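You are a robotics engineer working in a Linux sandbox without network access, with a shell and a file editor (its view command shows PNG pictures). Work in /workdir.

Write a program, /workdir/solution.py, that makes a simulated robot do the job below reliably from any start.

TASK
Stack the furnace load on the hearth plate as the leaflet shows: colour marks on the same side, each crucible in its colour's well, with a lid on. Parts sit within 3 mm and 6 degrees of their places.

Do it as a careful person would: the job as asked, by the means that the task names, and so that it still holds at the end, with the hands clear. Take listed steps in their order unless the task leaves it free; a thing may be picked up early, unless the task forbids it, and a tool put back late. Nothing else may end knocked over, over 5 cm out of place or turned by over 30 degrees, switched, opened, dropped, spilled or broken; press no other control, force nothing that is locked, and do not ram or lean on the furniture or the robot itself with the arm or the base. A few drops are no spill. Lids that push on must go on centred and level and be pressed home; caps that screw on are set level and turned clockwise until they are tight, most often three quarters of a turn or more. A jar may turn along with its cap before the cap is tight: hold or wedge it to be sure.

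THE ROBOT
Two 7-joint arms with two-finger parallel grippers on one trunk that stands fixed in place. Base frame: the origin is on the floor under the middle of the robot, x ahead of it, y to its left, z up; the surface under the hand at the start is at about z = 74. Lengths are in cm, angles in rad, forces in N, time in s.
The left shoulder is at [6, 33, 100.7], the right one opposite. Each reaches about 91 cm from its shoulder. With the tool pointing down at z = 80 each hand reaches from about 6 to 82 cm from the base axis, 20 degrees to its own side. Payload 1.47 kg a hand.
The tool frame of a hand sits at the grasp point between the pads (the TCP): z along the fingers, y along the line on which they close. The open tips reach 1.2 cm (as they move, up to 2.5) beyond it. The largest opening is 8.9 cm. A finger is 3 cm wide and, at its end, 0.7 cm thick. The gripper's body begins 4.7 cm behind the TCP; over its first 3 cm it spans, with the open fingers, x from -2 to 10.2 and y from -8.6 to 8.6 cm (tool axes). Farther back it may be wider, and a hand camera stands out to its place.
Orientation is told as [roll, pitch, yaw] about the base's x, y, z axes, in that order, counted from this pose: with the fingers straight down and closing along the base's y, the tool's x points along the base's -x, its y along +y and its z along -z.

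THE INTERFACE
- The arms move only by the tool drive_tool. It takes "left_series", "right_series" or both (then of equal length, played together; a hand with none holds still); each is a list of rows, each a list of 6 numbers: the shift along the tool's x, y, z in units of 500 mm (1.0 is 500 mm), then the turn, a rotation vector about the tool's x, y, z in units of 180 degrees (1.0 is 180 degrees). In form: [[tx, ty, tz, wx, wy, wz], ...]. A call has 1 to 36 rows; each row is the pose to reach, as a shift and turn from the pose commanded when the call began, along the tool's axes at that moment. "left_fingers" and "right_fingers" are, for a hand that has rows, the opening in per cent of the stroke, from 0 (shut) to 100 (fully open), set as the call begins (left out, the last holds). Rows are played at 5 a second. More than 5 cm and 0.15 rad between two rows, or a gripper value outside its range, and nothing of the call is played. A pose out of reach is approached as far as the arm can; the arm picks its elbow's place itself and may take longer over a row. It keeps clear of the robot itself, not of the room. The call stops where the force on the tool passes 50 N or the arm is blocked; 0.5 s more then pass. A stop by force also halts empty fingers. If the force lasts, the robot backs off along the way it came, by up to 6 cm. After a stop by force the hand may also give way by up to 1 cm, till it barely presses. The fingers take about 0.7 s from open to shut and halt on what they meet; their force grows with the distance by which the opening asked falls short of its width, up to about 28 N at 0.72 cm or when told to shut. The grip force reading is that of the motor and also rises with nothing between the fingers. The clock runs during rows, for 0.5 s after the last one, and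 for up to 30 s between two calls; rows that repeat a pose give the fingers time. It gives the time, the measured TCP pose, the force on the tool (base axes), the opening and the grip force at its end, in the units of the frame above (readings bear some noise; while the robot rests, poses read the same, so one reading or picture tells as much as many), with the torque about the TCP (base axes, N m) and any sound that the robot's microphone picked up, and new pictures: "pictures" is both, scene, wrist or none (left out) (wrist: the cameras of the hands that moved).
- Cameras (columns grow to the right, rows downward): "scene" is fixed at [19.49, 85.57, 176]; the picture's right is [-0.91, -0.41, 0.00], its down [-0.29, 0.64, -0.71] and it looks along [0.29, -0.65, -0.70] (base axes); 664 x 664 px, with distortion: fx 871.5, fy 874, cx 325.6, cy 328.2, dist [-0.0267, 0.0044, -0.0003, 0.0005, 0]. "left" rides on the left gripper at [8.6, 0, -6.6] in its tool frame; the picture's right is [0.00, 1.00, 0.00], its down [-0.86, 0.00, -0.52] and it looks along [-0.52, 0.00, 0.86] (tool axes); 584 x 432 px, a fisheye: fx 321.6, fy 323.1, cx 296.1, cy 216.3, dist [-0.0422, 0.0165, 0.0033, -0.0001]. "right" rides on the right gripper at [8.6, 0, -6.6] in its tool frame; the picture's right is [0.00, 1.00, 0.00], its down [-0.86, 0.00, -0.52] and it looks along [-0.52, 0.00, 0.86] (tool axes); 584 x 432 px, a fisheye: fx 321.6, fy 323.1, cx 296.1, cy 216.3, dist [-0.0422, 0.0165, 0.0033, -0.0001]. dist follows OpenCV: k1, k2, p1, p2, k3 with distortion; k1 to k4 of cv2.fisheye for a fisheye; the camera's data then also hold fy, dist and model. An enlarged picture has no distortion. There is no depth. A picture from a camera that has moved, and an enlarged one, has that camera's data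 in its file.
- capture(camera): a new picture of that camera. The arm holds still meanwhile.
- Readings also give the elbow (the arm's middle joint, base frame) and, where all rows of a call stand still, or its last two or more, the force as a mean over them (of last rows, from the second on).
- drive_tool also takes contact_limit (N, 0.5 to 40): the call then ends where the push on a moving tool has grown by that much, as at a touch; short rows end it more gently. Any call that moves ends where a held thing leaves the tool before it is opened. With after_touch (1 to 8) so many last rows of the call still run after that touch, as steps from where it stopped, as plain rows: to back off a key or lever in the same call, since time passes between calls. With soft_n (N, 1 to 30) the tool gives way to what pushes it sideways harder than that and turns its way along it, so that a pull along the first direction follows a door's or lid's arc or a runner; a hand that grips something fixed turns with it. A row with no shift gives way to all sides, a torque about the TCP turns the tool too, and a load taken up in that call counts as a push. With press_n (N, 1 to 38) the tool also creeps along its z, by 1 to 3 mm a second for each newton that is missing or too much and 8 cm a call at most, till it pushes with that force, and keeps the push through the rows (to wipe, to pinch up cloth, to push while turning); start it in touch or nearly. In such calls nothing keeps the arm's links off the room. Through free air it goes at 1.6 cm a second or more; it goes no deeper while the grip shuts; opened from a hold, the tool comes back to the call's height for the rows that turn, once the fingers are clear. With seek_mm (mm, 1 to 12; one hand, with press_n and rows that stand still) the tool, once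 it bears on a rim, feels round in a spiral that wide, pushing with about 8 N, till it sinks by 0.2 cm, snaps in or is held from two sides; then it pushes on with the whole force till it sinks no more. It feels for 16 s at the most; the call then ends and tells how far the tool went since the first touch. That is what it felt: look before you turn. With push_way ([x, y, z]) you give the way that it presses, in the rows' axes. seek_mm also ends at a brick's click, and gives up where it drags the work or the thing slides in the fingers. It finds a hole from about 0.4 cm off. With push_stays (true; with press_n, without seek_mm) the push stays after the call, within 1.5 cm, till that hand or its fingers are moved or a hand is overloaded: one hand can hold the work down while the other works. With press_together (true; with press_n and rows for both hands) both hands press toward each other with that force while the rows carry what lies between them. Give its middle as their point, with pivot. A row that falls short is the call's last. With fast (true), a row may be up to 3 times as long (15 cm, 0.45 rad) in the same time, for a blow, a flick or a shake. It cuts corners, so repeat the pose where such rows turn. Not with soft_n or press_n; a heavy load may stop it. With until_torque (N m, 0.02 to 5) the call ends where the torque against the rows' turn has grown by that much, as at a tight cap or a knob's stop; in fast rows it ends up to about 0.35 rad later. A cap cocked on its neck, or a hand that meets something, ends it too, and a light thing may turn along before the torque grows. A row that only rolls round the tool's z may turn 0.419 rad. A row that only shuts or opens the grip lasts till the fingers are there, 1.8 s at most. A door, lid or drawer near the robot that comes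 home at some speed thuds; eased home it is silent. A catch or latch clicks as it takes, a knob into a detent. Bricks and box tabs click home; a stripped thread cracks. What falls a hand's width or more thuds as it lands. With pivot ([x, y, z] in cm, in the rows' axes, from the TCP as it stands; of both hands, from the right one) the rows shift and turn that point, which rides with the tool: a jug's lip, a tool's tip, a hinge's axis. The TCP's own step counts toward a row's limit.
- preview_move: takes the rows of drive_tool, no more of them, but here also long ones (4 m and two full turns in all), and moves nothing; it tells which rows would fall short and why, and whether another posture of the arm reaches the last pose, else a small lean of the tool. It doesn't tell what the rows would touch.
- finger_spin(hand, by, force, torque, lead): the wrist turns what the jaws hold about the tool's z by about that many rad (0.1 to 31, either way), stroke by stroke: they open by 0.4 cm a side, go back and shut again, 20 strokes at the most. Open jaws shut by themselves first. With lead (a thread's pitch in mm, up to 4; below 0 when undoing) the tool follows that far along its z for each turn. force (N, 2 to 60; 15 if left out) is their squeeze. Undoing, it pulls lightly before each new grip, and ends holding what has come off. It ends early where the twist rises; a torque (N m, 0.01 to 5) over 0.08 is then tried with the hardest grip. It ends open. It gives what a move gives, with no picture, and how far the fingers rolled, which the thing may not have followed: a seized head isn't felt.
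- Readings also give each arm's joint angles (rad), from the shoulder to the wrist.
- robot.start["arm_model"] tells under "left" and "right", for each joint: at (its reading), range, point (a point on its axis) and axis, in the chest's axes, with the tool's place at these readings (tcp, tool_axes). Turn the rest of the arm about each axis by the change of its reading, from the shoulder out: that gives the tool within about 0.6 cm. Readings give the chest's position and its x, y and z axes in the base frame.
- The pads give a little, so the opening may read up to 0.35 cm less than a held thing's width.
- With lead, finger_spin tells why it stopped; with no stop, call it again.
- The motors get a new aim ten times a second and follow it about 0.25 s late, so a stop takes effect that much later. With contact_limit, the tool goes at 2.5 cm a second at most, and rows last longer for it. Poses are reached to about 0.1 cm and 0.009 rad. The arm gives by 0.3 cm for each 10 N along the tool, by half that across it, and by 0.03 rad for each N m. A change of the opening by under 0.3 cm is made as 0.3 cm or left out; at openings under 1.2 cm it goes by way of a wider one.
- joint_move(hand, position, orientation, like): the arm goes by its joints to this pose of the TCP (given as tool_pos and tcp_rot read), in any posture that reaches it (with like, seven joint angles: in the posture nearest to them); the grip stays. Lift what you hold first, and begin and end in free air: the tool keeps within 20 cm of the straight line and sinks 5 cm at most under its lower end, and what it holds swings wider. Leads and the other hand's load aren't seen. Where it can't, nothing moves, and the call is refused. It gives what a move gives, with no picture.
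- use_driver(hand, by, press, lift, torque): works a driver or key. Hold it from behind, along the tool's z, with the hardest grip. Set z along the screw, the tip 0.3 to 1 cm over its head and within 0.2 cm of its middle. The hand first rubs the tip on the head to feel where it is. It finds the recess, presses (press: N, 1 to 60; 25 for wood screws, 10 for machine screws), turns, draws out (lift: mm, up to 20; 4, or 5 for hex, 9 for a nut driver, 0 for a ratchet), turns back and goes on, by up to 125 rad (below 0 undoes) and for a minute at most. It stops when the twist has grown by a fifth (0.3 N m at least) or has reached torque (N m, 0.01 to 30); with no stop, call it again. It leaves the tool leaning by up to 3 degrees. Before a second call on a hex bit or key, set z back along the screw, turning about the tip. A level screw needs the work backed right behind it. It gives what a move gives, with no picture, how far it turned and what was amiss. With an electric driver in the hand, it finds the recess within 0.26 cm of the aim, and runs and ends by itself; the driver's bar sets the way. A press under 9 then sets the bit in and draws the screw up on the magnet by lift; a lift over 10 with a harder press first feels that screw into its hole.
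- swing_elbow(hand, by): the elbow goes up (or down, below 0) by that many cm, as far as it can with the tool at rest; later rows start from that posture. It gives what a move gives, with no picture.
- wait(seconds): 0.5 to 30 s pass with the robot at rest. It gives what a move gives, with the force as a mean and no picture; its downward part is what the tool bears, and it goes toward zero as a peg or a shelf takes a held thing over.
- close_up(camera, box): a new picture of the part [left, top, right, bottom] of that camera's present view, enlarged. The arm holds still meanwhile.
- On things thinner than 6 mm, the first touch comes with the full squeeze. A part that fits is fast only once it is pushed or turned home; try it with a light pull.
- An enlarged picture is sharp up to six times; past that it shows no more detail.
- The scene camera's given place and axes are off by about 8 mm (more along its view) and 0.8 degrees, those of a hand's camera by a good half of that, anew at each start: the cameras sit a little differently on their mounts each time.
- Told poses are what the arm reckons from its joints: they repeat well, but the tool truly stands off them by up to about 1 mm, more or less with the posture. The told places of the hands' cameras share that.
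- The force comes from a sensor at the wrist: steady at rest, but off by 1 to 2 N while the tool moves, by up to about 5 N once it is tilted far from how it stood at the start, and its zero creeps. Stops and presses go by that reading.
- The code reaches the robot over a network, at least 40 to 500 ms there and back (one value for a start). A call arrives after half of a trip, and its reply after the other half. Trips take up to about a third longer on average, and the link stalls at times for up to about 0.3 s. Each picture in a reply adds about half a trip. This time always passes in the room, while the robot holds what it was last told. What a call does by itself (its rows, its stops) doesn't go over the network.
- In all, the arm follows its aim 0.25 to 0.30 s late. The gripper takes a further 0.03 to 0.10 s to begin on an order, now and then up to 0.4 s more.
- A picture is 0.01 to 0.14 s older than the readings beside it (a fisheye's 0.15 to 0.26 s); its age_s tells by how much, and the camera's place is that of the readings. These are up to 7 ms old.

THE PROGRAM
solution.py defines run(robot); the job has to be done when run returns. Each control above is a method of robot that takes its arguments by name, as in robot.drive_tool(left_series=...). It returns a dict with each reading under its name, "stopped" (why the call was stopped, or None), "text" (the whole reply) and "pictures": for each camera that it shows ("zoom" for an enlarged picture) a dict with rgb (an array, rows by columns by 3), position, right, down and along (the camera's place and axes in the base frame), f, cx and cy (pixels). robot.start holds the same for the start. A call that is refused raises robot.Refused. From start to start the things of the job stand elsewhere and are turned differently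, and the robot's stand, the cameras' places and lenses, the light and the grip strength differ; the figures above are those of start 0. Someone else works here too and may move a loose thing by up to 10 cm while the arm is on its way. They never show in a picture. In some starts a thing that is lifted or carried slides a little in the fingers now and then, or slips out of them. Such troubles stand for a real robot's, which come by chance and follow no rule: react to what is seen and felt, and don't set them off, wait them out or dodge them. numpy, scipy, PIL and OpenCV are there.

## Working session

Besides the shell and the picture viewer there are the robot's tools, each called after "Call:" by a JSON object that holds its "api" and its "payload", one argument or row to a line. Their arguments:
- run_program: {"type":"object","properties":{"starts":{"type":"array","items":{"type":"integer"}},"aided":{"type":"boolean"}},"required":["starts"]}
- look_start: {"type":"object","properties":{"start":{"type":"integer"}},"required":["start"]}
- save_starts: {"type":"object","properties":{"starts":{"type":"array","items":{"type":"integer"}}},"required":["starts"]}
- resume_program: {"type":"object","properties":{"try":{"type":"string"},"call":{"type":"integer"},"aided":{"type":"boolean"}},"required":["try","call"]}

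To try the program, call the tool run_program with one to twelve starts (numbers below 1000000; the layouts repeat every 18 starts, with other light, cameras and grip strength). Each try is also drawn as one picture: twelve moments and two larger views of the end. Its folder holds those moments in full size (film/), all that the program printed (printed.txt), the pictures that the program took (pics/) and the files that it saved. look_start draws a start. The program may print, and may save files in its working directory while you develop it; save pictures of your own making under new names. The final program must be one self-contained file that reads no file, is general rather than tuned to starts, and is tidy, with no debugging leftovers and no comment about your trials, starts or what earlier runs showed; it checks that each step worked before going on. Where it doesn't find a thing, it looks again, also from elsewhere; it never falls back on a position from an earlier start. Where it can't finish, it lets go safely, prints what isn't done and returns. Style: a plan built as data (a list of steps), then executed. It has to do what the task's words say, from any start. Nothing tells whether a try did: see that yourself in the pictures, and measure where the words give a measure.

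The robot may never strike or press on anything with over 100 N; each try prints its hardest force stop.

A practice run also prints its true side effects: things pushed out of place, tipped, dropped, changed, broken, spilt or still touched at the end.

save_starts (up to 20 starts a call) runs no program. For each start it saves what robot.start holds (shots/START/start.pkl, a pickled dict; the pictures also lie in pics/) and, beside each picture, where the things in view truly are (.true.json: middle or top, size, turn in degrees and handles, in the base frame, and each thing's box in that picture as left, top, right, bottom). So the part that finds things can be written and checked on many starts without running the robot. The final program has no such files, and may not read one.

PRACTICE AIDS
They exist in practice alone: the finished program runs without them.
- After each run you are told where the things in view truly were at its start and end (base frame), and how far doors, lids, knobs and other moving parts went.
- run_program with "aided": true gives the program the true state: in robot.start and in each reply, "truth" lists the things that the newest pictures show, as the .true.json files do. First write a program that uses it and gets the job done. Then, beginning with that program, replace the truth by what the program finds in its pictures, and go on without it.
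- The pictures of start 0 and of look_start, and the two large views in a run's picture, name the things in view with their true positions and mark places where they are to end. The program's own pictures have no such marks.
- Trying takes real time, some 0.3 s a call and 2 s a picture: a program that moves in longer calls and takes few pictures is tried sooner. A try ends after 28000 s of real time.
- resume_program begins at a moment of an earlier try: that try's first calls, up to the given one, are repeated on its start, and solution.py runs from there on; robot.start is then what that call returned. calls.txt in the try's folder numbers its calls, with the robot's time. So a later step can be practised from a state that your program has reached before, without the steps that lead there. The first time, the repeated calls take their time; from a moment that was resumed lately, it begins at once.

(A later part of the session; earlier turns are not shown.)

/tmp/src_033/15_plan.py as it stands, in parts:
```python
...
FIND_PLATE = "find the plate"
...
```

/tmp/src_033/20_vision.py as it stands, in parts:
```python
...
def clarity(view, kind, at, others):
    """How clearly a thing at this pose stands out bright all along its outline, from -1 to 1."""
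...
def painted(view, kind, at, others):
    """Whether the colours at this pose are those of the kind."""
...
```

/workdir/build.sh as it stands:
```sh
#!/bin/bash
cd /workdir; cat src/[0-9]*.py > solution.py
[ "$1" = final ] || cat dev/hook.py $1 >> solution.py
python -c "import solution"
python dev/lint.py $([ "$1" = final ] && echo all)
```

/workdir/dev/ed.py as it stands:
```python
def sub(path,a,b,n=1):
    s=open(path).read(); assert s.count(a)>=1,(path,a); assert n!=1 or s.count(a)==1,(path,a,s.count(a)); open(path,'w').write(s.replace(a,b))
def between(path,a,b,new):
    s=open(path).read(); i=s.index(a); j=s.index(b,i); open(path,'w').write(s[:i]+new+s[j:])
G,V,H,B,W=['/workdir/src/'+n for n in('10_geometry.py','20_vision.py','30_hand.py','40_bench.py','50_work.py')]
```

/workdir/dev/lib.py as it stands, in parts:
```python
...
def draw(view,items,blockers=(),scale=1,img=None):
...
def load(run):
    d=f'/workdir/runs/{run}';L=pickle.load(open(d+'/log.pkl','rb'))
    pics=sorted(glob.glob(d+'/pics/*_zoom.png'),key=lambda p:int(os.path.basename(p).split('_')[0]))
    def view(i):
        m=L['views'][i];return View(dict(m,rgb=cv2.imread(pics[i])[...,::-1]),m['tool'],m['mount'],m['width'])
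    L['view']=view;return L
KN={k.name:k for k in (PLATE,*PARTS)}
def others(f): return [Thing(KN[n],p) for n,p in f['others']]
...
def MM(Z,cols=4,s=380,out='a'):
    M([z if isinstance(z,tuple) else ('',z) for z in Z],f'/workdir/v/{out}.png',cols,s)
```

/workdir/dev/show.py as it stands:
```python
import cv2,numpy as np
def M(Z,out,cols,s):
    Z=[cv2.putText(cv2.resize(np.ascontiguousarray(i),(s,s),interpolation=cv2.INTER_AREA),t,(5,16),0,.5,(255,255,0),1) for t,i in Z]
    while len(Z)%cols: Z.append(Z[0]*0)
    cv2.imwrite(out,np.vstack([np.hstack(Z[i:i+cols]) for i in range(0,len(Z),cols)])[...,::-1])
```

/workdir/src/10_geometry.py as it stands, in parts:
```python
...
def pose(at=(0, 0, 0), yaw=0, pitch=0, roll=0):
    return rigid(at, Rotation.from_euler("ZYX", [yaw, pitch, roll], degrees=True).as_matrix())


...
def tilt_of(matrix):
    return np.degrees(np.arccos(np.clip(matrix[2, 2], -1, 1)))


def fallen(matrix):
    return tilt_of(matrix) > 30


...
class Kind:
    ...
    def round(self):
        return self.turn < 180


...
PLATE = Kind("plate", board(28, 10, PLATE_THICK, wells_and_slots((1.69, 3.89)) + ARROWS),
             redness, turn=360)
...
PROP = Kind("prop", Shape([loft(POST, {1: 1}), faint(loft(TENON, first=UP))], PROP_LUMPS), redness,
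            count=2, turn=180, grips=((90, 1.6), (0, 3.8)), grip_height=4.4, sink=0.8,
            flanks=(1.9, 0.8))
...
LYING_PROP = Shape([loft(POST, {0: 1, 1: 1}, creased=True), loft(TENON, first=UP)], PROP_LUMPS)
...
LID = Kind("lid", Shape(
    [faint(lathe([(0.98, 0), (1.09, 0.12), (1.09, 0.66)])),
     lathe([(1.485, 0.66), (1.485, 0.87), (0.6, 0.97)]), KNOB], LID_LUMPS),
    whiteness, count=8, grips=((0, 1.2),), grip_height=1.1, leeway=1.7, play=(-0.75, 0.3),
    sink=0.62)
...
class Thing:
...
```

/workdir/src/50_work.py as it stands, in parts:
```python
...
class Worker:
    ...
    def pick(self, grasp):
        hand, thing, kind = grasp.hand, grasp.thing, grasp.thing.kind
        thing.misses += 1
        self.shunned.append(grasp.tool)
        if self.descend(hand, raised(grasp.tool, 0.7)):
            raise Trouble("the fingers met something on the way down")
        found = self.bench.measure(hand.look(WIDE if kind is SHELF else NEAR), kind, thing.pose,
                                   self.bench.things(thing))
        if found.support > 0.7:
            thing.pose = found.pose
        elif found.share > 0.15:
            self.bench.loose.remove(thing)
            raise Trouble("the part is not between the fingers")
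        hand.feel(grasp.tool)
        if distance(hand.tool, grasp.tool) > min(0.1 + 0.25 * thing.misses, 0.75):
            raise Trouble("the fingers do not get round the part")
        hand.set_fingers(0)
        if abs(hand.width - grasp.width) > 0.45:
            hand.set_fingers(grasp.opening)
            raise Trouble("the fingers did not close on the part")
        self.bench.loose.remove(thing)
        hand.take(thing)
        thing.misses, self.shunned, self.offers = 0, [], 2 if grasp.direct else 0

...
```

```bash
cd /workdir && grep -n -A60 "STEP second prop" runs/034_start77123/out.txt | cut -c1-220 | head -90; grep -n -B14 -A12 "did not close" runs/034_start77123/out.txt | cut -c1-220
```

```text
78: 163.8 == STEP second prop
79- 163.8   grasp right True [73.91 -40.90 74.63|91.5 0.0 -0.0] tool [ 2. -0. -0.] w 1.6 cost 1.8
80- 181.2   c65 right {'contact_limit': 4} [73.86, -40.96, 82.18] w 2.68 F [-0.2, -0.1, 0.0]  
81- 181.2     v20 measure prop [73.93 -40.91 74.66|90.8 -0.0 -0.0] d [0.05 0.01 0.06] tool [ 0.05 -0.05  7.52] s0.93 sh1.00
82- 181.2     v20 measure prop [73.89 -40.91 74.61|90.8 -0.0 -0.0] d [0.31 0.   0.42] tool [ 0.02 -0.05  7.57] s0.96 sh1.00
83- 183.4   c67 right {'contact_limit': 4} [73.87, -40.97, 81.5] w 2.68 F [-0.4, -0.1, 0.0]  
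84- 185.2   c68 right {'right_fingers': 0.0} [73.88, -40.96, 81.52] w 1.61 F [-0.5, 0.1, 0.1]  
85- 186.8   c69 right {} [73.95, -40.97, 91.64] w 0.0 F [-0.6, -0.1, 0.6] stopped in row 5 (right hand): the held thing left the tool; the commanded pose is now the measured one 
86- 189.1   v21 refresh gone new prop(75.6,-40.9,t0)
87- 189.1 !! put the part slipped out of the fingers
88- 189.1 == SURVEY
89- 203.7   SITS first prop True [0.04 0.08 0.04|-179.8 -0.1 -0.7] s0.84 sh0.78
90- 203.7   plate [63.59 -8.40 76.20|-87.7 0.0 0.0]
91: 203.7 == STEP second prop
92- 203.7   grasp right True [75.60 -40.86 74.62|80.0 0.0 -0.0] tool [-10. -10.  -0.] w 1.6 cost 2.0
93- 219.0   c80 right {'contact_limit': 4} [75.16, -40.85, 82.32] w 2.68 F [-0.1, -0.3, -0.2]  
94- 219.0     v25 measure prop [75.61 -40.91 74.66|80.8 -0.0 -0.0] d [0.07 0.03 0.06] tool [-0.87 -0.03  7.62] s0.94 sh1.00
95- 219.0     v25 measure prop [75.59 -40.90 74.63|80.7 -0.0 -0.0] d [ 0.25 -0.01  0.43] tool [-0.9  -0.03  7.65] s0.94 sh1.00
96- 221.3   c82 right {'contact_limit': 4} [75.19, -40.84, 81.74] w 2.68 F [-0.2, -0.4, -0.3]  
97- 223.3   c83 right {'right_fingers': 0.0} [75.19, -40.84, 81.77] w 1.61 F [-0.2, -0.6, -0.3]  
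98- 228.1     v26 grip [-0.84 -0.03 7.06|-90.1 0.4 10.2] d [-0.04  0.03  0.02] s0.95 rival 0.73 
99- 228.1     v26 sight_base plate [63.51 -8.40 76.25|-87.6 0.0 0.0] d [-0.08  0.    0.05] tool [ -2.34 -11.58  15.47] s0.99 sh0.63
100- 233.4   c87 right {'contact_limit': 4} [63.52, -19.97, 84.32] w 1.61 F [-0.1, -0.5, -1.4]  
101- 233.4     v27 grip [-0.84 -0.03 7.05|-90.1 0.4 10.2] d [0. 0. 0.] s0.92 rival 0.68 
102- 233.4     v27 sight_base plate [63.52 -8.42 76.16|-87.7 0.0 0.0] d [ 0.01 -0.02 -0.08] tool [ -1.08 -11.58   8.04] s0.93 sh0.26
103- 238.2   c90 right {'contact_limit': 4} [63.59, -20.01, 82.58] w 1.61 F [-0.2, -0.5, -0.4] TOUCH 
104- 238.2   SHORT second prop [0.03 0.   0.13]
105- 240.0   c91 right {'right_fingers': 27.078651685393258} [63.59, -20.0, 82.58] w 2.44 F [-0.1, -0.5, -0.2]  
106- 241.6   SITS second prop True [-0.10 0.10 0.13|-179.8 -0.2 -0.1] s0.97 sh0.93
107- 241.6 == STEP firing ring
108- 241.6   grasp left True [69.97 31.93 74.59|-0.6 -0.0 0.0] tool [-1. -0.  0.] w 2.0 cost 2.8
109- 260.2   c97 left {'contact_limit': 4} [69.9, 31.88, 77.95] w 3.04 F [0.1, 0.2, 0.5]  
110- 260.2     v30 measure ring [69.95 31.95 74.60|-0.4 -0.0 -0.0] d [ 0.01  0.07 -0.  ] tool [ 0.05 -0.06  3.35] s0.98 sh1.00
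111- 260.2     v30 measure ring [69.86 31.95 74.48|-0.9 0.0 -0.0] d [0.28 0.07 0.28] tool [-0.05 -0.07  3.47] s0.88 sh1.00
112- 262.5   c99 left {'contact_limit': 4} [69.95, 31.93, 77.28] w 3.04 F [-0.2, 0.1, 0.5]  
113- 264.3   c100 left {'left_fingers': 0.0} [69.95, 31.93, 77.3] w 2.0 F [-0.2, 0.0, 0.4]  
114- 270.3     v31 grip [-0.02 -0.01 2.67|0.2 -0.2 -0.1] d [-0.    0.02  0.03] s0.90 rival 0.52 
115- 270.3     v31 sight_base plate [63.44 -8.29 76.14|-87.8 -0.0 -0.0] d [-0.08  0.13 -0.02] tool [ 2.35 -2.49 11.26] s0.93 sh0.75
116- 275.3   c104 left {'contact_limit': 4} [59.94, -8.37, 80.52] w 2.0 F [-0.4, 0.2, 0.2]  
117- 275.3     v32 grip [-0.03 -0.01 2.68|0.2 -0.2 -0.1] d [-0.    0.01 -0.01] s0.97 rival 0.66 
118- 275.3     v32 sight_base plate [63.48 -8.23 76.15|-87.7 -0.0 -0.0] d [0.04 0.06 0.01] tool [ 2.51 -2.48  4.38] s0.82 sh0.34
119- 279.8   c107 left {'contact_limit': 4} [59.96, -8.39, 79.29] w 2.0 F [-0.3, 0.6, 0.6] TOUCH 
120- 283.3   c108 left {'press_n': 6, 'soft_n': 1} [59.95, -8.41, 78.88] w 2.0 F [-0.1, -0.6, 6.1]  
121- 283.3   SHORT firing ring [-0.04 -0.01  0.05]
122- 285.5   c109 left {'left_fingers': 31.46067415730337} [59.95, -8.4, 78.88] w 2.81 F [-0.1, 0.1, 0.5]  
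123- 287.1   SITS firing ring True [-0.01 -0.03 0.06|45.1 0.2 -0.1] s0.94 sh1.00
124- 287.1 == STEP red crucible
125- 287.1   grasp left True [71.64 18.02 74.56|0.1 0.0 -0.0] tool [30.  0. -0.] w 2.7 cost 1.8
126- 301.8   c115 left {'contact_limit': 4} [71.71, 18.01, 79.52] w 3.8 F [0.0, 0.4, 0.6]  
127- 301.8     v35 measure crucible [71.60 18.03 74.55|-1.1 0.0 -0.0] d [-0.06 -0.   -0.04] tool [-0.09 -0.08  4.96] s0.98 sh1.00
128- 301.8     v35 measure crucible [71.59 18.03 74.54|-0.5 -0.0 -0.0] d [0.24 0.17 0.34] tool [-0.11 -0.08  4.98] s0.98 sh1.00
129- 304.2   c117 left {'contact_limit': 4} [71.67, 18.04, 78.8] w 3.8 F [-0.2, 0.1, 0.4]  
130- 306.2   c118 left {'left_fingers': 0.0} [71.68, 18.04, 78.83] w 2.68 F [0.0, 0.0, 0.8]  
131- 312.3     v36 grip [-0.10 -0.02 3.95|30.0 -0.2 -0.0] d [0.01 0.03 0.32] s1.00 rival 0.40 SLID
132- 312.3     v36 sight_base plate [63.46 -8.29 76.12|-87.7 -0.0 -0.0] d [-0.02 -0.06 -0.03] tool [ 6.84  1.8  12.81] s0.93 sh0.55
133- 319.1   c123 left {'contact_limit': 4} [63.17, -1.17, 81.07] w 2.65 F [-0.3, 0.2, 0.1]  
134- 319.1     v37 grip [-0.11 -0.02 3.95|30.0 -0.3 -0.1] d [0. 0. 0.] s1.00 rival 0.60 
135- 319.1     v37 sight_base plate [63.49 -8.21 76.13|-87.7 -0.0 -0.0] d [0.03 0.08 0.  ] tool [6.82 1.73 4.96] s0.98 sh0.22
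136- 323.8   c126 left {'contact_limit': 4} [63.27, -1.13, 79.61] w 2.65 F [0.0, 0.0, 0.9] TOUCH 
137- 323.8   SHORT red crucible [ 0.06 -0.03  0.03]
138- 325.5   c127 left {'left_fingers': 38.764044943820224} [63.27, -1.12, 79.62] w 3.43 F [-0.2, 0.2, 0.4]  
139- 327.1   SITS red crucible True [0.05 0.04 0.06|-14.9 -0.1 -0.1] s0.97 sh0.85
140- 327.1 == STEP green crucible
141- 327.1   grasp left True [77.34 25.96 74.52|-2.2 -0.0 0.0] tool [ -2. -10.   0.] w 2.7 cost 3.7
142- 343.0   c134 left {'contact_limit': 4} [76.9, 25.91, 79.57] w 3.77 F [0.0, 0.0, 0.5]  
143- 343.0     v40 measure crucible [77.31 25.92 74.55|-0.9 0.0 -0.0] d [-0.05  0.01 -0.05] tool [-0.46 -0.01  5.02] s0.99 sh1.00
144- 343.0     v40 measure crucible [77.29 25.93 74.52|-2.8 -0.0 -0.0] d [ 0.18 -0.    0.32] tool [-0.48 -0.01  5.05] s0.98 sh1.00
145- 345.2   c136 left {'contact_limit': 4} [76.89, 25.95, 78.92] w 3.77 F [-0.4, 0.1, 0.9]  
146- 347.0   c137 left {'left_fingers': 0.0} [76.9, 25.94, 78.95] w 2.65 F [-0.4, 0.1, 1.0]  
147- 353.2     v41 grip [-0.36 -0.01 4.42|-0.0 -10.1 -0.1] d [ 0.01  0.   -0.01] s1.00 rival 0.36 
148- 353.2     v41 sight_base plate [63.47 -8.24 76.10|-87.7 0.0 -0.0] d [-0.02 -0.03 -0.03] tool [ 0.5  -0.58 13.17] s0.86 sh0.59
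149- 358.4   c141 left {'contact_limit': 4} [63.48, -5.39, 81.5] w 2.65 F [0.0, 0.2, 0.1]  
150- 358.4     v42 grip [-0.36 -0.01 4.43|-0.0 -10.1 -0.1] d [ 0. -0. -0.] s1.00 rival 0.55 
151- 358.4     v42 sight_base plate [63.49 -8.22 76.11|-87.7 0.0 -0.0] d [0.02 0.02 0.01] tool [ 1.76 -0.61  5.8 ] s0.80 sh0.24
185- 442.7     v54 grip [-0.03 -0.02 4.19|29.8 -0.1 0.3] d [-0.01  0.   -0.01] s0.97 rival 0.35 
186- 442.7     v54 sight_base plate [63.52 -8.43 76.16|-87.7 -0.0 -0.0] d [ 0.02 -0.07 -0.04] tool [ 6.91 -1.85  5.17] s0.94 sh0.15
187- 447.1   c183 right {'contact_limit': 4} [63.86, -15.59, 79.87] w 2.73 F [-0.6, 0.2, 0.4] TOUCH 
188- 447.1   SHORT blue crucible [ 0.04 -0.01  0.02]
189- 448.9   c184 right {'right_fingers': 39.662921348314605} [63.86, -15.59, 79.87] w 3.59 F [-0.8, 0.1, -0.2]  
190- 450.6   SITS blue crucible True [-0.01 0.07 0.08|135.1 -0.2 -0.0] s0.93 sh0.85
191- 450.6 == STEP lid of the red crucible
192- 450.6   grasp left True [69.77 12.73 74.20|0.0 -0.0 0.0] tool [-15.  -0.   0.] w 1.2 cost 1.2
193- 469.4   c191 left {'contact_limit': 4} [69.72, 12.95, 78.48] w 2.83 F [0.3, 0.0, 0.4]  
194- 469.4     v57 measure lid [70.06 12.90 74.57|0.1 0.0 -0.0] d [-0.01  0.06 -0.02] tool [ 0.34 -0.04  3.91] s0.79 sh0.91
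195- 469.4     v57 measure lid [69.76 12.95 74.23|0.4 0.0 0.0] d [0.02 0.02 0.03] tool [ 0.03 -0.    4.25] s0.77 sh0.93
196- 471.7   c193 left {'contact_limit': 4} [70.03, 12.91, 78.1] w 2.83 F [0.4, 0.3, 0.2]  
197- 473.7   c194 left {'left_fingers': 0.0} [70.02, 12.91, 78.09] w 0.0 F [0.3, 0.4, 0.2]  
198- 475.7   c195 left {'left_fingers': 32.58426966292134} [70.02, 12.91, 78.1] w 2.89 F [0.4, 0.2, 0.2]  
199: 475.7 !! put the fingers did not close on the part
200- 475.7 == STEP lid of the red crucible
201- 475.7   grasp right True [67.95 -28.14 74.63|0.3 -0.0 0.0] tool [ 0. -0.  0.] w 1.2 cost 1.9
202- 494.4   c200 right {'contact_limit': 4} [67.92, -28.14, 78.86] w 2.89 F [-0.7, 0.0, 0.1]  
203- 494.4     v59 measure lid [67.95 -28.17 74.58|0.1 -0.0 -0.0] d [ 0.03 -0.02 -0.02] tool [0.05 0.05 4.28] s0.97 sh0.96
204- 494.4     v59 measure lid [67.90 -28.17 74.51|0.2 0.0 -0.0] d [ 0.3  -0.02  0.32] tool [-0.01  0.04  4.35] s0.97 sh0.96
205- 496.7   c202 right {'contact_limit': 4} [67.96, -28.19, 78.15] w 2.89 F [-0.9, 0.0, 0.0]  
206- 498.8   c203 right {'right_fingers': 0.0} [67.97, -28.19, 78.18] w 1.2 F [-0.8, 0.1, 0.4]  
207- 504.1     v60 grip [-0.03 -0.00 3.64|-0.0 -0.1 0.2] d [-0.01  0.   -0.04] s0.94 rival 0.57 
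208- 504.1     v60 sight_base crucible [63.31 -1.24 75.67|-102.6 0.0 0.0] d [0.04 0.04 0.01] tool [-0.01 -0.03 12.69] s0.88 sh0.85
209- 508.0   c207 right {'contact_limit': 4} [63.33, -1.23, 83.95] w 1.2 F [-0.7, 0.1, -0.1]  
210- 508.0     v61 grip [-0.03 -0.00 3.64|-0.0 -0.1 0.2] d [ 0. -0. -0.] s0.91 rival 0.69 
211- 508.0     v61 sight_base crucible [63.34 -1.26 75.68|-102.5 0.0 0.0] d [ 0.03 -0.02  0.01] tool [0.   0.01 8.27] s0.83 sh0.58
```

View /workdir/runs/034_start77123/film.png

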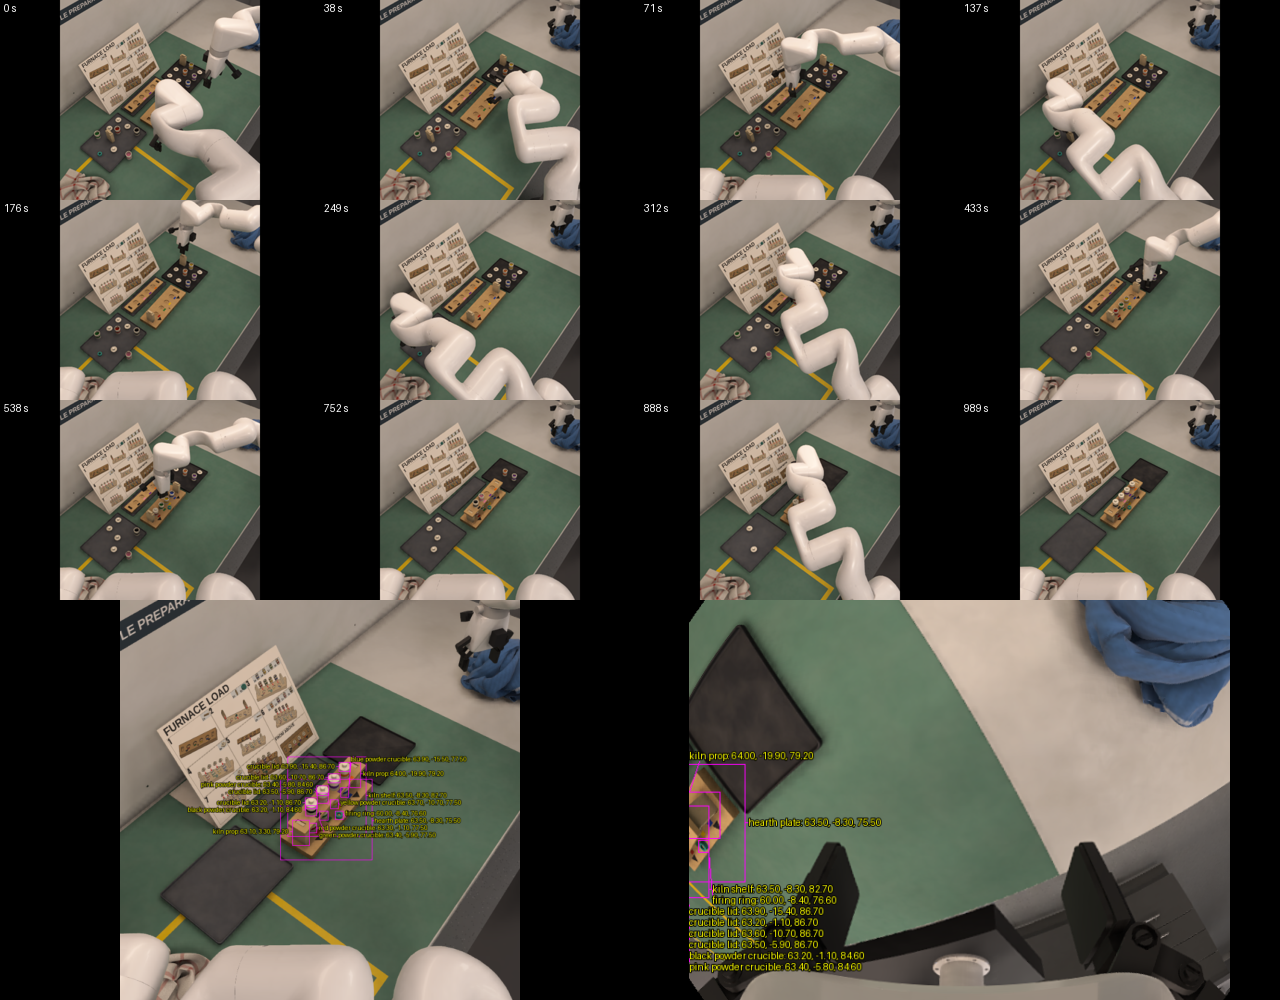

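```bash
cd /workdir && cat > dev/t85.py <<'EOF'
import sys,time; sys.path.insert(0,'dev')
from lib import *
L=load('034_start77123');Z=[]
for n in (56,57,58):
    v=L['view'](n)
    Z.append((f'v{n}',draw(v,[(LID.shape,pose((70.06,12.9,74.57)))])))
MM(Z,3,500)
EOF
python3 dev/t85.py; grep -n "69\.[0-9]* 1[23]\.\|70\.[0-9]* 1[23]\.\|refresh" runs/034_start77123/out.txt | cut -c1-200 | head -40
```

```text
37:  86.6   v11 refresh gone new shelf(76.5,-8.1,t0) leaflet(89.9,-7.9,t59) prop(71.4,23.0,t0) red(71.9,18.1,t0) pink(58.5,24.4,t0) black(63.8,12.8,t0) lid(76.2,12.8,t0) lid(70.0,12.8,t0) lid(76.3,19.
38: 102.6   v12 refresh gone new green(77.4,25.9,t0) lid(66.4,26.2,t0) ring(69.9,31.9,t0)
39: 117.0   v13 refresh gone new prop(73.9,-40.9,t0) blue(61.7,-28.3,t0) yellow(68.1,-41.0,t0) purple(61.9,-34.7,t0) orange(68.0,-34.6,t0) lid(74.2,-34.5,t0) lid(74.1,-28.1,t0) lid(67.9,-28.1,t0) lid(
48: 117.0    lid [70.06 12.78 74.20|-0.1 0.0 -0.0]
86: 189.1   v21 refresh gone new prop(75.6,-40.9,t0)
192: 450.6   grasp left True [69.77 12.73 74.20|0.0 -0.0 0.0] tool [-15.  -0.   0.] w 1.2 cost 1.2
194: 469.4     v57 measure lid [70.06 12.90 74.57|0.1 0.0 -0.0] d [-0.01  0.06 -0.02] tool [ 0.34 -0.04  3.91] s0.79 sh0.91
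195: 469.4     v57 measure lid [69.76 12.95 74.23|0.4 0.0 0.0] d [0.02 0.02 0.03] tool [ 0.03 -0.    4.25] s0.77 sh0.93
292: 681.6   v85 refresh gone lid(70.1,12.9,t0) new lid(69.4,20.9,t0)
```

View /workdir/v/a.png

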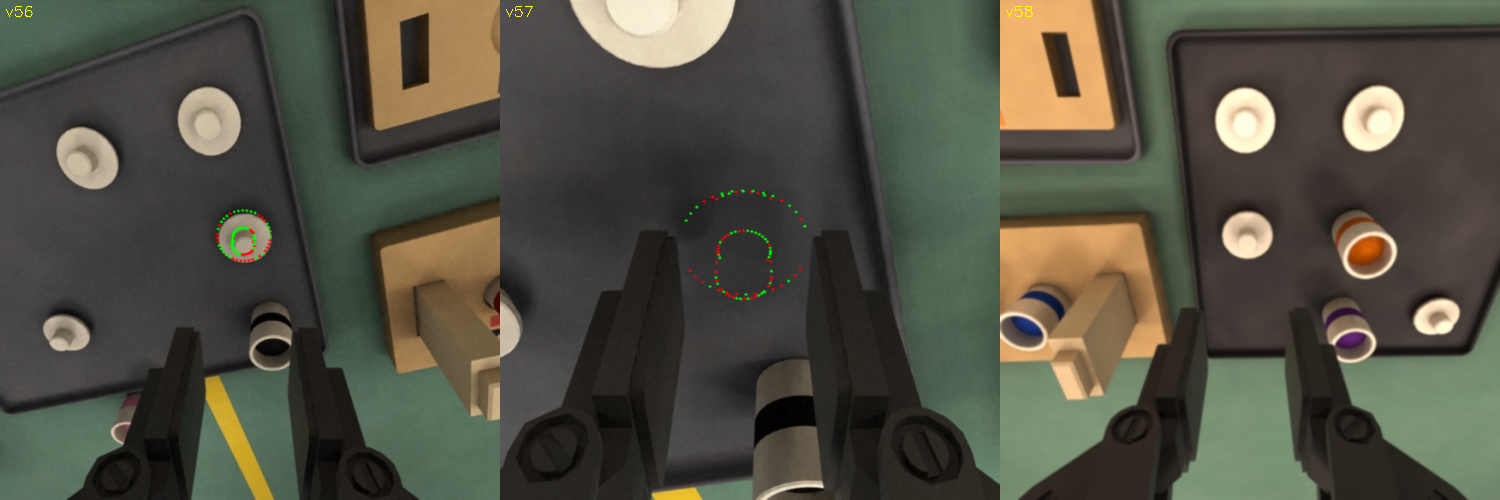

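```bash
cd /workdir && cat > dev/t86.py <<'EOF'
import sys,time; sys.path.insert(0,'dev')
from lib import *
from collections import defaultdict
S=defaultdict(list)
for d in sorted(glob.glob('runs/03[234]_start*')):
    L=load(os.path.basename(d))
    by=defaultdict(list)
    for f in L['fits']:
        if f['who'][:2]==['measure','pick']: by[f['view']].append(f)
    for n,F in by.items():
        f=max(F,key=lambda f:f['support']);v=L['view'](n);k=KN[f['kind']]
        p=painted(v,k,f['pose'],others(f));c=clarity(v,k,f['pose'],others(f))
        S[k.name].append((f['support'],c))
        if not p or f['support']<.85: print(d,n,k.name,round(f['support'],2),round(f['share'],2),p,round(c,2))
for k,a in S.items(): print(k,len(a),np.percentile(np.array(a),[0,1,5,50],axis=0).T)
EOF
python3 dev/t86.py
```

```text
runs/032_start136 60 lid 0.94 0.96 False 0.58
runs/032_start137 40 crucible 0.62 1.0 True 0.07
runs/033_start20011 36 crucible 0.12 1.0 True 0.01
runs/033_start20011 55 lid 0.84 0.96 True 0.96
runs/033_start333333 82 crucible 0.51 1.0 True -0.02
runs/033_start58213 51 lid 0.97 0.94 False 0.68
runs/033_start58213 103 lid 0.93 0.9 False 0.62
runs/033_start60004 60 lid 0.95 0.93 False 0.69
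runs/033_start60004 72 lid 0.95 0.92 False 0.63
runs/033_start77123 28 prop 0.55 0.67 True 0.57
runs/034_start77123 57 lid 0.89 0.9 False -0.18
prop 55 [[0.552 0.74  0.911 0.955]
 [0.087 0.158 0.235 0.386]]
ring 24 [[0.94  0.94  0.942 0.976]
 [0.618 0.618 0.62  0.661]]
crucible 197 [[ 0.118  0.614  0.944  0.972]
 [-0.024  0.067  0.444  0.676]]
lid 194 [[ 0.841  0.925  0.944  0.974]
 [-0.183  0.614  0.83   0.957]]
shelf 25 [[0.85  0.852 0.859 0.893]
 [0.666 0.666 0.668 0.715]]
```

```bash
cd /workdir && sed -n 60,120p dev/hook.py | cut -c1-220; cat dev/inj_drop.py; sed -n 66,74p runs/033_start77123/calls.txt | cut -c1-160; ls shots | head -3
```

```text
    _p(f'    v{v.n} grip', _ps(h.grip @ FLIP), 'd', d, 's%.2f' % f['support'], 'rival %.2f' % max([g['support'] for g in F if distance(g['pose'], f['pose']) > .2], default=0), 'SLID' if norm(d) > .2 else '')
_wrap(Worker, 'sight_load', _g0, _g1)
_lg = Worker.let_go
def _let_go(s, hand):
    l = _sys._getframe(1).f_locals
    if callable(l.get('goal')): _p('  SHORT', l['place'].name, (hand.tool - l['goal']())[:3, 3])
    return _lg(s, hand)
Worker.let_go = _let_go
_wrap(Worker, 'choose', None, lambda s, g, *a: g and _p('  grasp', g.hand.name, g.direct, _ps(g.thing.pose), 'tool', angles_of(g.thing.pose @ g.local).round(), 'w', g.width, 'cost', round(g.cost, 1)))
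_wrap(Hand, 'calibrate', None, lambda s, r, v, p: _p('mount', s.name, _ps(inv(MOUNT) @ s.mount), 'plate', _ps(p.pose)))
_wrap(Worker, 'take_stock', None, lambda s, r: [_p('  ', t.colour or t.kind.name, _ps(t.pose)) for t in s.bench.things()])
_ref = Bench.refresh
def _refresh(s, view, *a, **k):
    old = list(s.loose); _ref(s, view, *a, **k)
    f = lambda L: [f'{t.colour or t.kind.name}({t.pose[0,3]:.1f},{t.pose[1,3]:.1f},t{tilt_of(t.pose):.0f})' for t in L]
    gone, new = [t for t in old if t not in s.loose], [t for t in s.loose if t not in old]
    if gone or new: _p(f'  v{view.n} refresh gone', *f(gone), 'new', *f(new))
Bench.refresh = _refresh
_run = run
def run(robot):
    global _F
    _F = open('out.txt', 'w'); t = _tm.process_time()
    try: _run(_Robot(robot))
    except BaseException: _p(_tb.format_exc()); print(_tb.format_exc()[-600:])
    _p('cpu', _tm.process_time() - t)
    _pk.dump(_L, open('log.pkl', 'wb'))
_wrap(Hand, 'unwind', lambda s: _p('  unwind', s.name, s.joints.round()), lambda s, r: _p('   ->', s.joints.round(), _ps(s.tool @ FLIP)))
_wrap(Worker, 'give_up', lambda s: _p('!! GIVE UP', _tb.format_exc()))
import warnings; warnings.simplefilter('ignore')

# ======== fault injection: drop props and crucibles, tilted, at the top of the first lift
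_inj = dict(rng=None, seen=set())
_mp = make_plan
def make_plan():
    plan = _mp()
    return [s for s in plan[:12] if s.name != 'firing ring'] + plan[-1:]
_lower = Worker.lower
def _drop(s, hand, place):
    rng = _inj['rng'] = _inj['rng'] or np.random.default_rng(int(abs(s.robot.start['left_tool_pos'][0]) * 1000))
    if place.name not in _inj['seen'] and place.name != 'second prop':
        _inj['seen'].add(place.name)
        yaw, pitch, roll = angles_of(hand.tool)
        a = rng.uniform(0, 7)
        at = hand.tool[:3, 3] + np.r_[rng.uniform(-2.5, 2.5, 2), 0]
        tool = hand.eased(raised(tool_pose(at, yaw, 8 + 16 * np.cos(a), 18 * np.sin(a)), 11), 1)
        s.travel(hand, tool)
        _p('!! INJECT drop', place.name, _ps(hand.load.pose))
        hand.load = None; hand.set_fingers(6); hand.set_fingers(0)
        raise Dropped('injected')
    return _lower(s, hand, place)
Worker.lower = _drop
def _execute(self, plan):
    failures = Counter()
    while step := next((step for step in plan if step.name not in self.done), None):
        try:
            getattr(self, step.action)(*step.arguments)
            self.done.add(step.name)
        except (Trouble, LookupError, self.robot.Refused) as trouble:
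            failures[step.name] += 6 if isinstance(trouble, LookupError) else 1
            if failures[step.name] >= 6: print('LOST', step.name, trouble); _p('!! LOST', step.name); self.done.add(step.name)
Worker.execute = _execute
STATIONS = STATIONS[:3]
66 188.3 s close_up
67 190.2 s drive_tool
68 192.1 s drive_tool
69 193.7 s drive_tool
70 195.9 s drive_tool
71 196.4 s close_up
72 202.8 s drive_tool
73 203.2 s close_up
74 207.6 s drive_tool
0
1
10
```

```bash
cd /workdir && grep -n "slip\|held thing" runs/033_start77123/out.txt | head; cat > /tmp/mk.py <<'EOF'
import sys; sys.path.insert(0,'dev')
from lib import *
L=load('033_start77123')
st=pickle.load(open('shots/0/start.pkl','rb'))
f=[f for f in L['fits'] if f['view']==19][-1]
print([ (n,p[:3,3].round(1)) for n,p in f['others']][:3])
mounts={}
for i,m in enumerate(L['views'][:22]): print(i,m['who'],m['tool'][:3,3].round(),m['mount'][:3,3])
pl=[p for f in L['fits'] if f['view']==20 for n,p in f['others'] if n=='plate'][0]
pr=[p for f in L['fits'] if f['view']==20 for n,p in f['others'] if n=='prop'][0]
am={h:{k:np.asarray(v).tolist() for k,v in st['arm_model'][h].items() if k in('point','axis','tool_axes')} for h in ('left','right')}
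open('dev/inj_resume.py','w').write(f'''
# ======== resume hook
_wi = Worker.__init__
def _wi2(s, robot):
    robot.start = dict(robot.start)
    print(sorted(robot.start))
    robot.start.setdefault('arm_model', {am!r})
    _wi(s, robot)
    s.hands[0].mount = np.array({L['views'][16]['mount'].tolist()!r})
    s.hands[1].mount = np.array({L['views'][20]['mount'].tolist()!r})
    s.bench.built['plate'] = Thing(PLATE, np.array({pl.tolist()!r}))
    s.bench.built['first prop'] = Thing(PROP, np.array({pr.tolist()!r}))
    s.bench.table = {pl[2,3]-2!r}
    s.busy = s.hands[1]
    s.done = {{"turn the wrists to the front", FIND_PLATE, "calibrate the left camera", "calibrate the right camera", "first prop"}}
Worker.__init__ = _wi2
_mp = make_plan
def make_plan():
    plan = _mp()
    return plan[:8] + plan[-1:]
STATIONS = STATIONS[:3]
''')
print(pl[:3,3],pr[:3,3])
EOF
python3 /tmp/mk.py; ./build.sh dev/inj_resume.py
```

```text
87: 193.7   c69 right {} [73.86, -40.88, 91.68] w 0.0 F [-0.9, -0.4, 0.6] stopped in row 5 (right hand): the held thing left the tool; the commanded pose is now the measured one 
88: 195.9 !! put the part slipped out of the fingers
[('plate', array([63.5, -8.2, 76.1])), ('prop', array([63.1,  3.4, 75.3])), ('shelf', array([76.5, -8.1, 75.7]))]
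0 look_at [56. -0. 96.] [ 8.63  0.   -6.62]
1 look_at [64. -4. 90.] [ 8.63  0.   -6.62]
2 look_at [57. -9. 89.] [ 8.63  0.   -6.62]
3 look_at [60. -6. 89.] [ 8.63  0.   -6.62]
4 look_at [63. -5. 90.] [ 8.63  0.   -6.62]
5 look_at [ 60. -10.  90.] [ 8.63  0.   -6.62]
6 look_at [ 64. -12.  89.] [ 8.63  0.   -6.62]
7 look_at [58. -6. 88.] [ 8.63  0.   -6.62]
8 look_at [67. -7. 89.] [ 8.63  0.   -6.62]
9 look_at [ 62. -12.  89.] [ 8.63  0.   -6.62]
10 look_at [61. -5. 89.] [ 8.63  0.   -6.62]
11 look_at [56. -0. 96.] [ 8.311  0.198 -7.193]
12 look_at [56. 28. 96.] [ 8.259  0.098 -5.991]
13 look_at [ 56. -30.  96.] [ 8.311  0.198 -7.193]
14 approach [71. 23. 85.] [ 8.259  0.098 -5.991]
15 pick [71. 23. 82.] [ 8.259  0.098 -5.991]
16 lower [63.  3. 91.] [ 8.259  0.098 -5.991]
17 lower [63.  3. 84.] [ 8.259  0.098 -5.991]
18 put [63.  3. 87.] [ 8.259  0.098 -5.991]
19 approach [ 74. -41.  86.] [ 8.311  0.198 -7.193]
20 pick [ 74. -41.  82.] [ 8.311  0.198 -7.193]
21 look_at [ 62. -41.  96.] [ 8.311  0.198 -7.193]
[63.521 -8.207 76.059] [63.097  3.392 75.259]
```

Call:
{"api": "resume_program", "payload": {
  "try": "033_start77123",
  "call": 69
}}

```text
start 77123: the program ran to its end; ended at 555 s after 81 calls; force stops 0; side effects: none; picture: runs/035_start77123/film.png
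truly, at the start (base frame, cm): hearth plate middle [63.5, -8.3, 75.5], turned -88.0 degrees; kiln shelf middle [76.5, -8.0, 75.1], turned -90.0 degrees; kiln prop middle [71.4, 23.1, 78.4], turned -96.0 degrees; kiln prop middle [73.9, -40.7, 78.4], turned -89.0 degrees; firing ring middle [70.0, 31.9, 75.0], turned -90.0 degrees; red powder crucible middle [71.7, 18.0, 76.4], turned -161.0 degrees; crucible lid middle [66.5, 26.2, 75.5], turned -94.0 degrees; green powder crucible middle [77.4, 25.9, 76.4], turned -165.0 degrees; crucible lid middle [70.0, 12.9, 75.5], turned -90.0 degrees; yellow powder crucible middle [68.1, -40.8, 76.4], turned -89.0 degrees; crucible lid middle [76.2, 19.3, 75.5], turned -90.0 degrees; blue powder crucible middle [61.7, -28.1, 76.4], turned -89.0 degrees; crucible lid middle [76.2, 12.9, 75.5], turned -90.0 degrees; black powder crucible middle [63.8, 12.9, 76.4], turned -90.0 degrees; crucible lid middle [61.9, -40.9, 75.5], turned -89.0 degrees; pink powder crucible middle [58.5, 24.6, 76.0], turned -50.0 degrees
truly, at the end (base frame, cm): hearth plate middle [63.5, -8.3, 75.5], turned -88.0 degrees; kiln shelf middle [76.5, -8.0, 75.1], turned -90.0 degrees; kiln prop middle [63.1, 3.3, 79.2], turned -87.0 degrees; kiln prop middle [64.0, -19.8, 79.2], turned 92.0 degrees; firing ring middle [59.9, -8.4, 76.6], turned -132.0 degrees; red powder crucible middle [71.7, 18.0, 76.4], turned -161.0 degrees; crucible lid middle [66.5, 26.2, 75.5], turned -94.0 degrees; green powder crucible middle [77.4, 25.9, 76.4], turned -165.0 degrees; crucible lid middle [70.0, 12.9, 75.5], turned -90.0 degrees; yellow powder crucible middle [67.8, -40.9, 76.4], turned -89.0 degrees; crucible lid middle [76.2, 19.3, 75.5], turned -90.0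 degrees; blue powder crucible middle [61.7, -28.1, 76.4], turned -89.0 degrees; crucible lid middle [76.2, 12.9, 75.5], turned -90.0 degrees; black powder crucible middle [63.8, 12.9, 76.4], turned -90.0 degrees; crucible lid middle [61.9, -40.9, 75.5], turned -89.0 degrees; pink powder crucible middle [58.5, 24.6, 76.0], turned -50.0 degrees
['arm_model', 'chest axes', 'chest position', 'left_contact_force', 'left_elbow', 'left_gripper_force', 'left_gripper_width', 'left_joint angles', 'left_tcp_rot', 'left_tool_pos', 'left_wrist_torque', 'pictures', "right joints allow a turn about the tool's z of", 'right_contact_force', 'right_elbow', 'right_gripper_force', 'right_gripper_width', 'right_joint angles', 'right_tcp_rot', 'right_tool_pos', 'right_wrist_torque', 'stopped', 'stopped in row 5 (right hand)', 'text', 'time']
second prop: the part is not between the fingers
```

```bash
cd /workdir && cut -c1-200 runs/035_start77123/out.txt | sed -n 20,90p
```

```text
 229.2    orange [67.95 -34.29 74.45|-0.9 0.0 0.0]
 229.2    lid [74.17 -28.07 74.47|0.0 -0.0 0.0]
 229.2    lid [74.27 -34.47 74.47|-0.0 -0.0 -0.0]
 229.2    lid [67.93 -28.15 74.47|-0.0 -0.0 0.0]
 229.2    lid [61.89 -41.04 74.47|0.0 -0.0 -0.0]
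 229.2 == STEP second prop
 239.3   v3 refresh gone new prop(71.6,-41.5,t62)
 239.3   grasp right False [71.62 -41.55 75.41|-70.9 -62.4 1.9] tool [-70. -32.   1.] w 3.8 cost 23.4
 283.4   c15 right {'contact_limit': 4} [69.79, -36.58, 80.94] w 4.89 F [0.2, 0.3, 0.5]  
 283.4 !! put the part is not between the fingers
 283.4 == STEP second prop
 397.7   v9 refresh gone new prop(71.6,-41.5,t62)
 397.7   grasp right False [71.62 -41.48 75.53|109.5 62.2 -1.6] tool [-70. -32.   1.] w 3.8 cost 26.6
 441.3   c32 right {'contact_limit': 4} [69.73, -36.53, 80.89] w 4.89 F [0.3, 0.4, 0.6]  
 443.9   c34 right {'contact_limit': 4} [69.78, -36.5, 80.08] w 4.89 F [0.4, 0.4, 0.5]  
 445.9   c35 right {'right_fingers': 0.0} [69.79, -36.49, 80.1] w 3.8 F [0.3, 0.3, 0.7]  
 445.9 !! set aside
 461.4   c39 right {'contact_limit': 4} [51.4, -7.01, 82.08] w 3.8 F [-0.3, 0.5, -0.1]  
 463.7   c40 right {'contact_limit': 4} [51.42, -7.04, 81.36] w 3.8 F [-0.4, 0.7, 1.3] TOUCH 
 465.4   c41 right {'right_fingers': 51.685393258426956} [51.42, -7.04, 81.36] w 4.63 F [-0.1, 0.8, 0.8]  
 467.0   grasp right True [51.51 -8.87 74.28|-87.1 -0.3 -0.0] tool [ 3.  0. -0.] w 1.6 cost 1.2
 478.3   c46 right {'contact_limit': 4} [51.59, -8.74, 81.83] w 2.65 F [-0.9, 0.0, -0.1]  
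 478.3     v13 measure prop [51.63 -8.78 74.25|-86.9 0.0 0.0] d [-0.12  0.01 -0.21] tool [0.04 0.03 7.58] s0.98 sh1.00
 478.3     v13 measure prop [51.61 -8.78 74.22|-86.9 0.0 0.0] d [0.17 0.02 0.16] tool [0.02 0.03 7.61] s0.98 sh1.00
 480.5   c48 right {'contact_limit': 4} [51.61, -8.74, 81.16] w 2.65 F [-0.9, 0.0, 0.0]  
 482.2   c49 right {'right_fingers': 0.0} [51.63, -8.76, 81.17] w 1.61 F [-0.7, -0.4, 0.2]  
 486.6     v14 grip [-0.03 0.03 6.92|89.9 0.3 -0.1] d [-0.05 -0.03  0.  ] s0.97 rival 0.76 
 486.6     v14 sight_base plate [63.47 -8.43 76.12|-87.7 -0.0 0.0] d [-0.05 -0.22  0.06] tool [ -0.05 -11.42  15.28] s1.00 sh0.62
 491.8   c53 right {'contact_limit': 4} [63.97, -20.07, 83.99] w 1.61 F [-0.7, 0.1, -0.9]  
 491.8     v15 grip [-0.04 0.03 6.89|89.8 0.3 -0.4] d [-0.01 -0.    0.03] s0.95 rival 0.86 
 491.8     v15 sight_base plate [63.51 -8.42 76.15|-87.7 -0.0 0.0] d [0.04 0.01 0.02] tool [ -0.04 -11.58   7.96] s0.88 sh0.24
 496.5   c56 right {'contact_limit': 4} [64.02, -19.97, 82.39] w 1.61 F [-0.9, 0.0, 0.4] TOUCH 
 496.5   SHORT second prop [0.06 0.05 0.15]
 498.2   c57 right {'right_fingers': 27.078651685393258} [64.02, -19.96, 82.39] w 2.44 F [-0.9, 0.3, 0.1]  
 499.9   SITS second prop True [-0.05 0.10 0.11|0.1 0.1 0.1] s0.98 sh0.93
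 499.9 == STEP firing ring
 499.9   grasp left True [69.94 31.93 74.44|0.0 -0.0 0.0] tool [ 0. -0.  0.] w 2.0 cost 2.8
 521.3   c65 left {'contact_limit': 4} [69.74, 32.0, 77.49] w 3.07 F [0.5, -0.5, 0.0]  
 521.3     v18 measure ring [69.97 31.96 74.53|-0.1 0.0 0.0] d [-0.13  0.04  0.07] tool [0.24 0.03 2.96] s0.96 sh1.00
 521.3     v18 measure ring [69.79 31.97 74.31|0.0 -0.0 0.0] d [0.07 0.04 0.25] tool [0.06 0.02 3.18] s0.73 sh1.00
 523.4   c67 left {'contact_limit': 4} [69.99, 31.98, 77.19] w 3.07 F [0.7, -0.3, -0.1]  
 525.1   c68 left {'left_fingers': 0.0} [69.98, 31.99, 77.19] w 2.0 F [0.7, -0.3, 0.1]  
 531.1     v19 grip [-0.02 -0.03 2.66|-0.2 -0.3 -0.1] d [0.02 0.03 0.01] s0.95 rival 0.48 
 531.1     v19 sight_base plate [63.49 -8.19 76.06|-87.3 0.0 -0.0] d [-0.02  0.24 -0.09] tool [ 2.32 -2.65 11.23] s0.90 sh0.75
 536.2   c72 left {'contact_limit': 4} [59.92, -8.38, 80.37] w 2.0 F [0.6, -0.3, 0.3]  
 536.2     v20 grip [-0.03 -0.04 2.66|-0.2 -0.5 -0.0] d [ 0.    0.01 -0.  ] s0.97 rival 0.65 
 536.2     v20 sight_base plate [63.52 -8.20 76.10|-87.2 0.0 -0.0] d [ 0.03 -0.01  0.04] tool [ 2.52 -2.57  4.28] s0.79 sh0.34
 540.4   c75 left {'contact_limit': 4} [59.99, -8.37, 79.23] w 2.0 F [-0.1, -0.2, 0.3] TOUCH 
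 543.8   c76 left {'press_n': 6, 'soft_n': 1} [59.93, -8.38, 78.78] w 2.0 F [1.1, -1.8, 4.6]  
 543.8   SHORT firing ring [-0.07  0.02  0.02]
 545.9   c77 left {'left_fingers': 31.46067415730337} [59.92, -8.37, 78.78] w 2.81 F [0.6, -0.4, -0.1]  
 547.5   SITS firing ring True [-0.03 -0.04 0.01|44.7 0.3 0.1] s0.96 sh1.00
 554.4 cpu 418.46087815100003
```

```bash
cd /workdir && cat > dev/t87.py <<'EOF'
import sys,time; sys.path.insert(0,'dev')
from lib import *
L=load('035_start77123');Z=[]
from collections import defaultdict
by=defaultdict(list)
for f in L['fits']:
    if f['who'][:2]==['measure','pick']: by[f['view']].append(f)
for n,F in list(by.items())[:2]:
    print(n,[(round(f['support'],2),round(f['share'],2)) for f in F])
    v=L['view'](n)
    for f in (max(F[:2],key=lambda f:f['support']),max(F,key=lambda f:f['support'])):
        print(Thing(PROP,f['pose']).middle,tilt_of(f['pose']),Thing(PROP,f['start']).middle)
        Z.append((f'v{n}',draw(v,[(LYING_PROP,f['pose'])],others(f))))
MM(Z,4,400)
EOF
python3 dev/t87.py| sed 's/np.float64//g'
```

```text
5 [((0.66), (1.0)), ((0.64), (1.0)), ((0.65), (1.0)), ((0.65), (1.0)), ((0.69), (1.0)), ((0.69), (1.0)), ((0.27), (0.95)), ((0.25), (0.88)), ((0.68), (1.0)), ((0.66), (1.0)), ((0.68), (1.0)), ((0.25), (0.94)), ((0.22), (0.91)), ((0.67), (1.0)), ((0.69), (1.0)), ((0.67), (1.0)), ((0.14), (0.94)), ((0.29), (0.93))]
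[ 70.472 -38.357  77.006] 62.47534353288394 [ 70.467 -38.397  77.018]
[ 70.471 -38.361  77.055] 62.09102541907681 [ 70.472 -38.357  77.006]
11 [((0.8), (1.0)), ((0.81), (1.0)), ((0.8), (1.0)), ((0.8), (1.0)), ((0.81), (1.0)), ((0.79), (1.0)), ((0.25), (0.88)), ((0.29), (0.95)), ((0.8), (1.0)), ((0.8), (1.0)), ((0.79), (1.0)), ((0.23), (0.89)), ((0.28), (0.95)), ((0.82), (1.0)), ((0.82), (1.0)), ((0.83), (1.0)), ((0.27), (0.9)), ((0.16), (0.95))]
[ 70.474 -38.371  76.987] 61.6750143012019 [ 70.442 -38.36   76.615]
[ 70.473 -38.373  76.995] 61.608717446418126 [ 70.474 -38.371  76.987]
```

View /workdir/v/a.png

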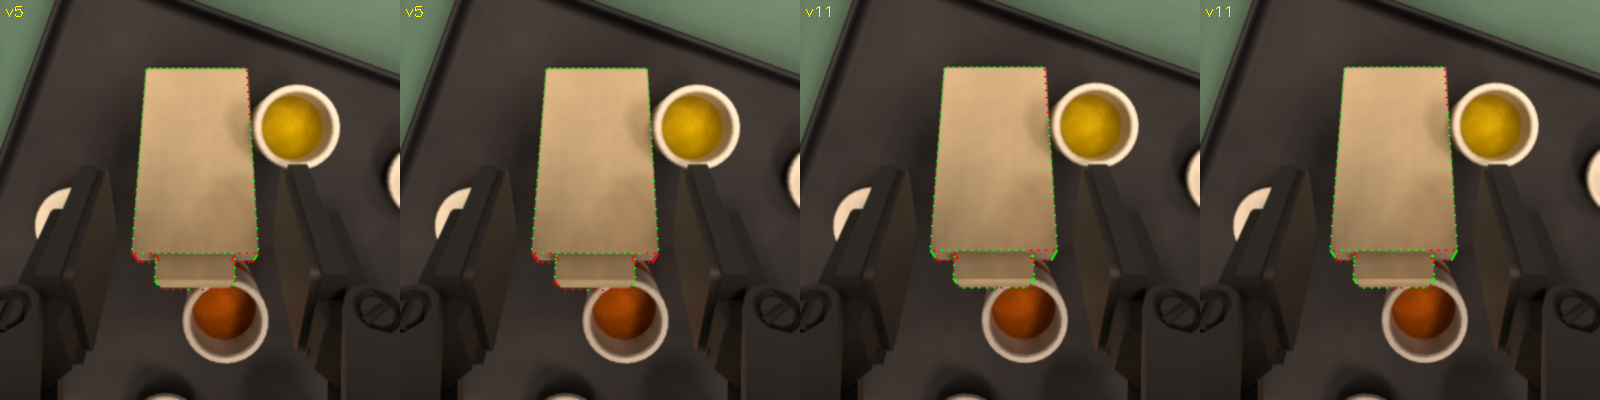

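```bash
cd /workdir && cat > /tmp/e1.py <<'EOF'
import sys; sys.path.insert(0,'dev')
from ed import *
sub(W,'''        if found.support > 0.7:
            thing.pose = found.pose
''','''        if found.support > (0.6 if fallen(thing.pose) else 0.7):
            thing.pose = found.pose
''')
EOF
python3 /tmp/e1.py; ./build.sh dev/inj_drop.py
```

```text
(no output)
```

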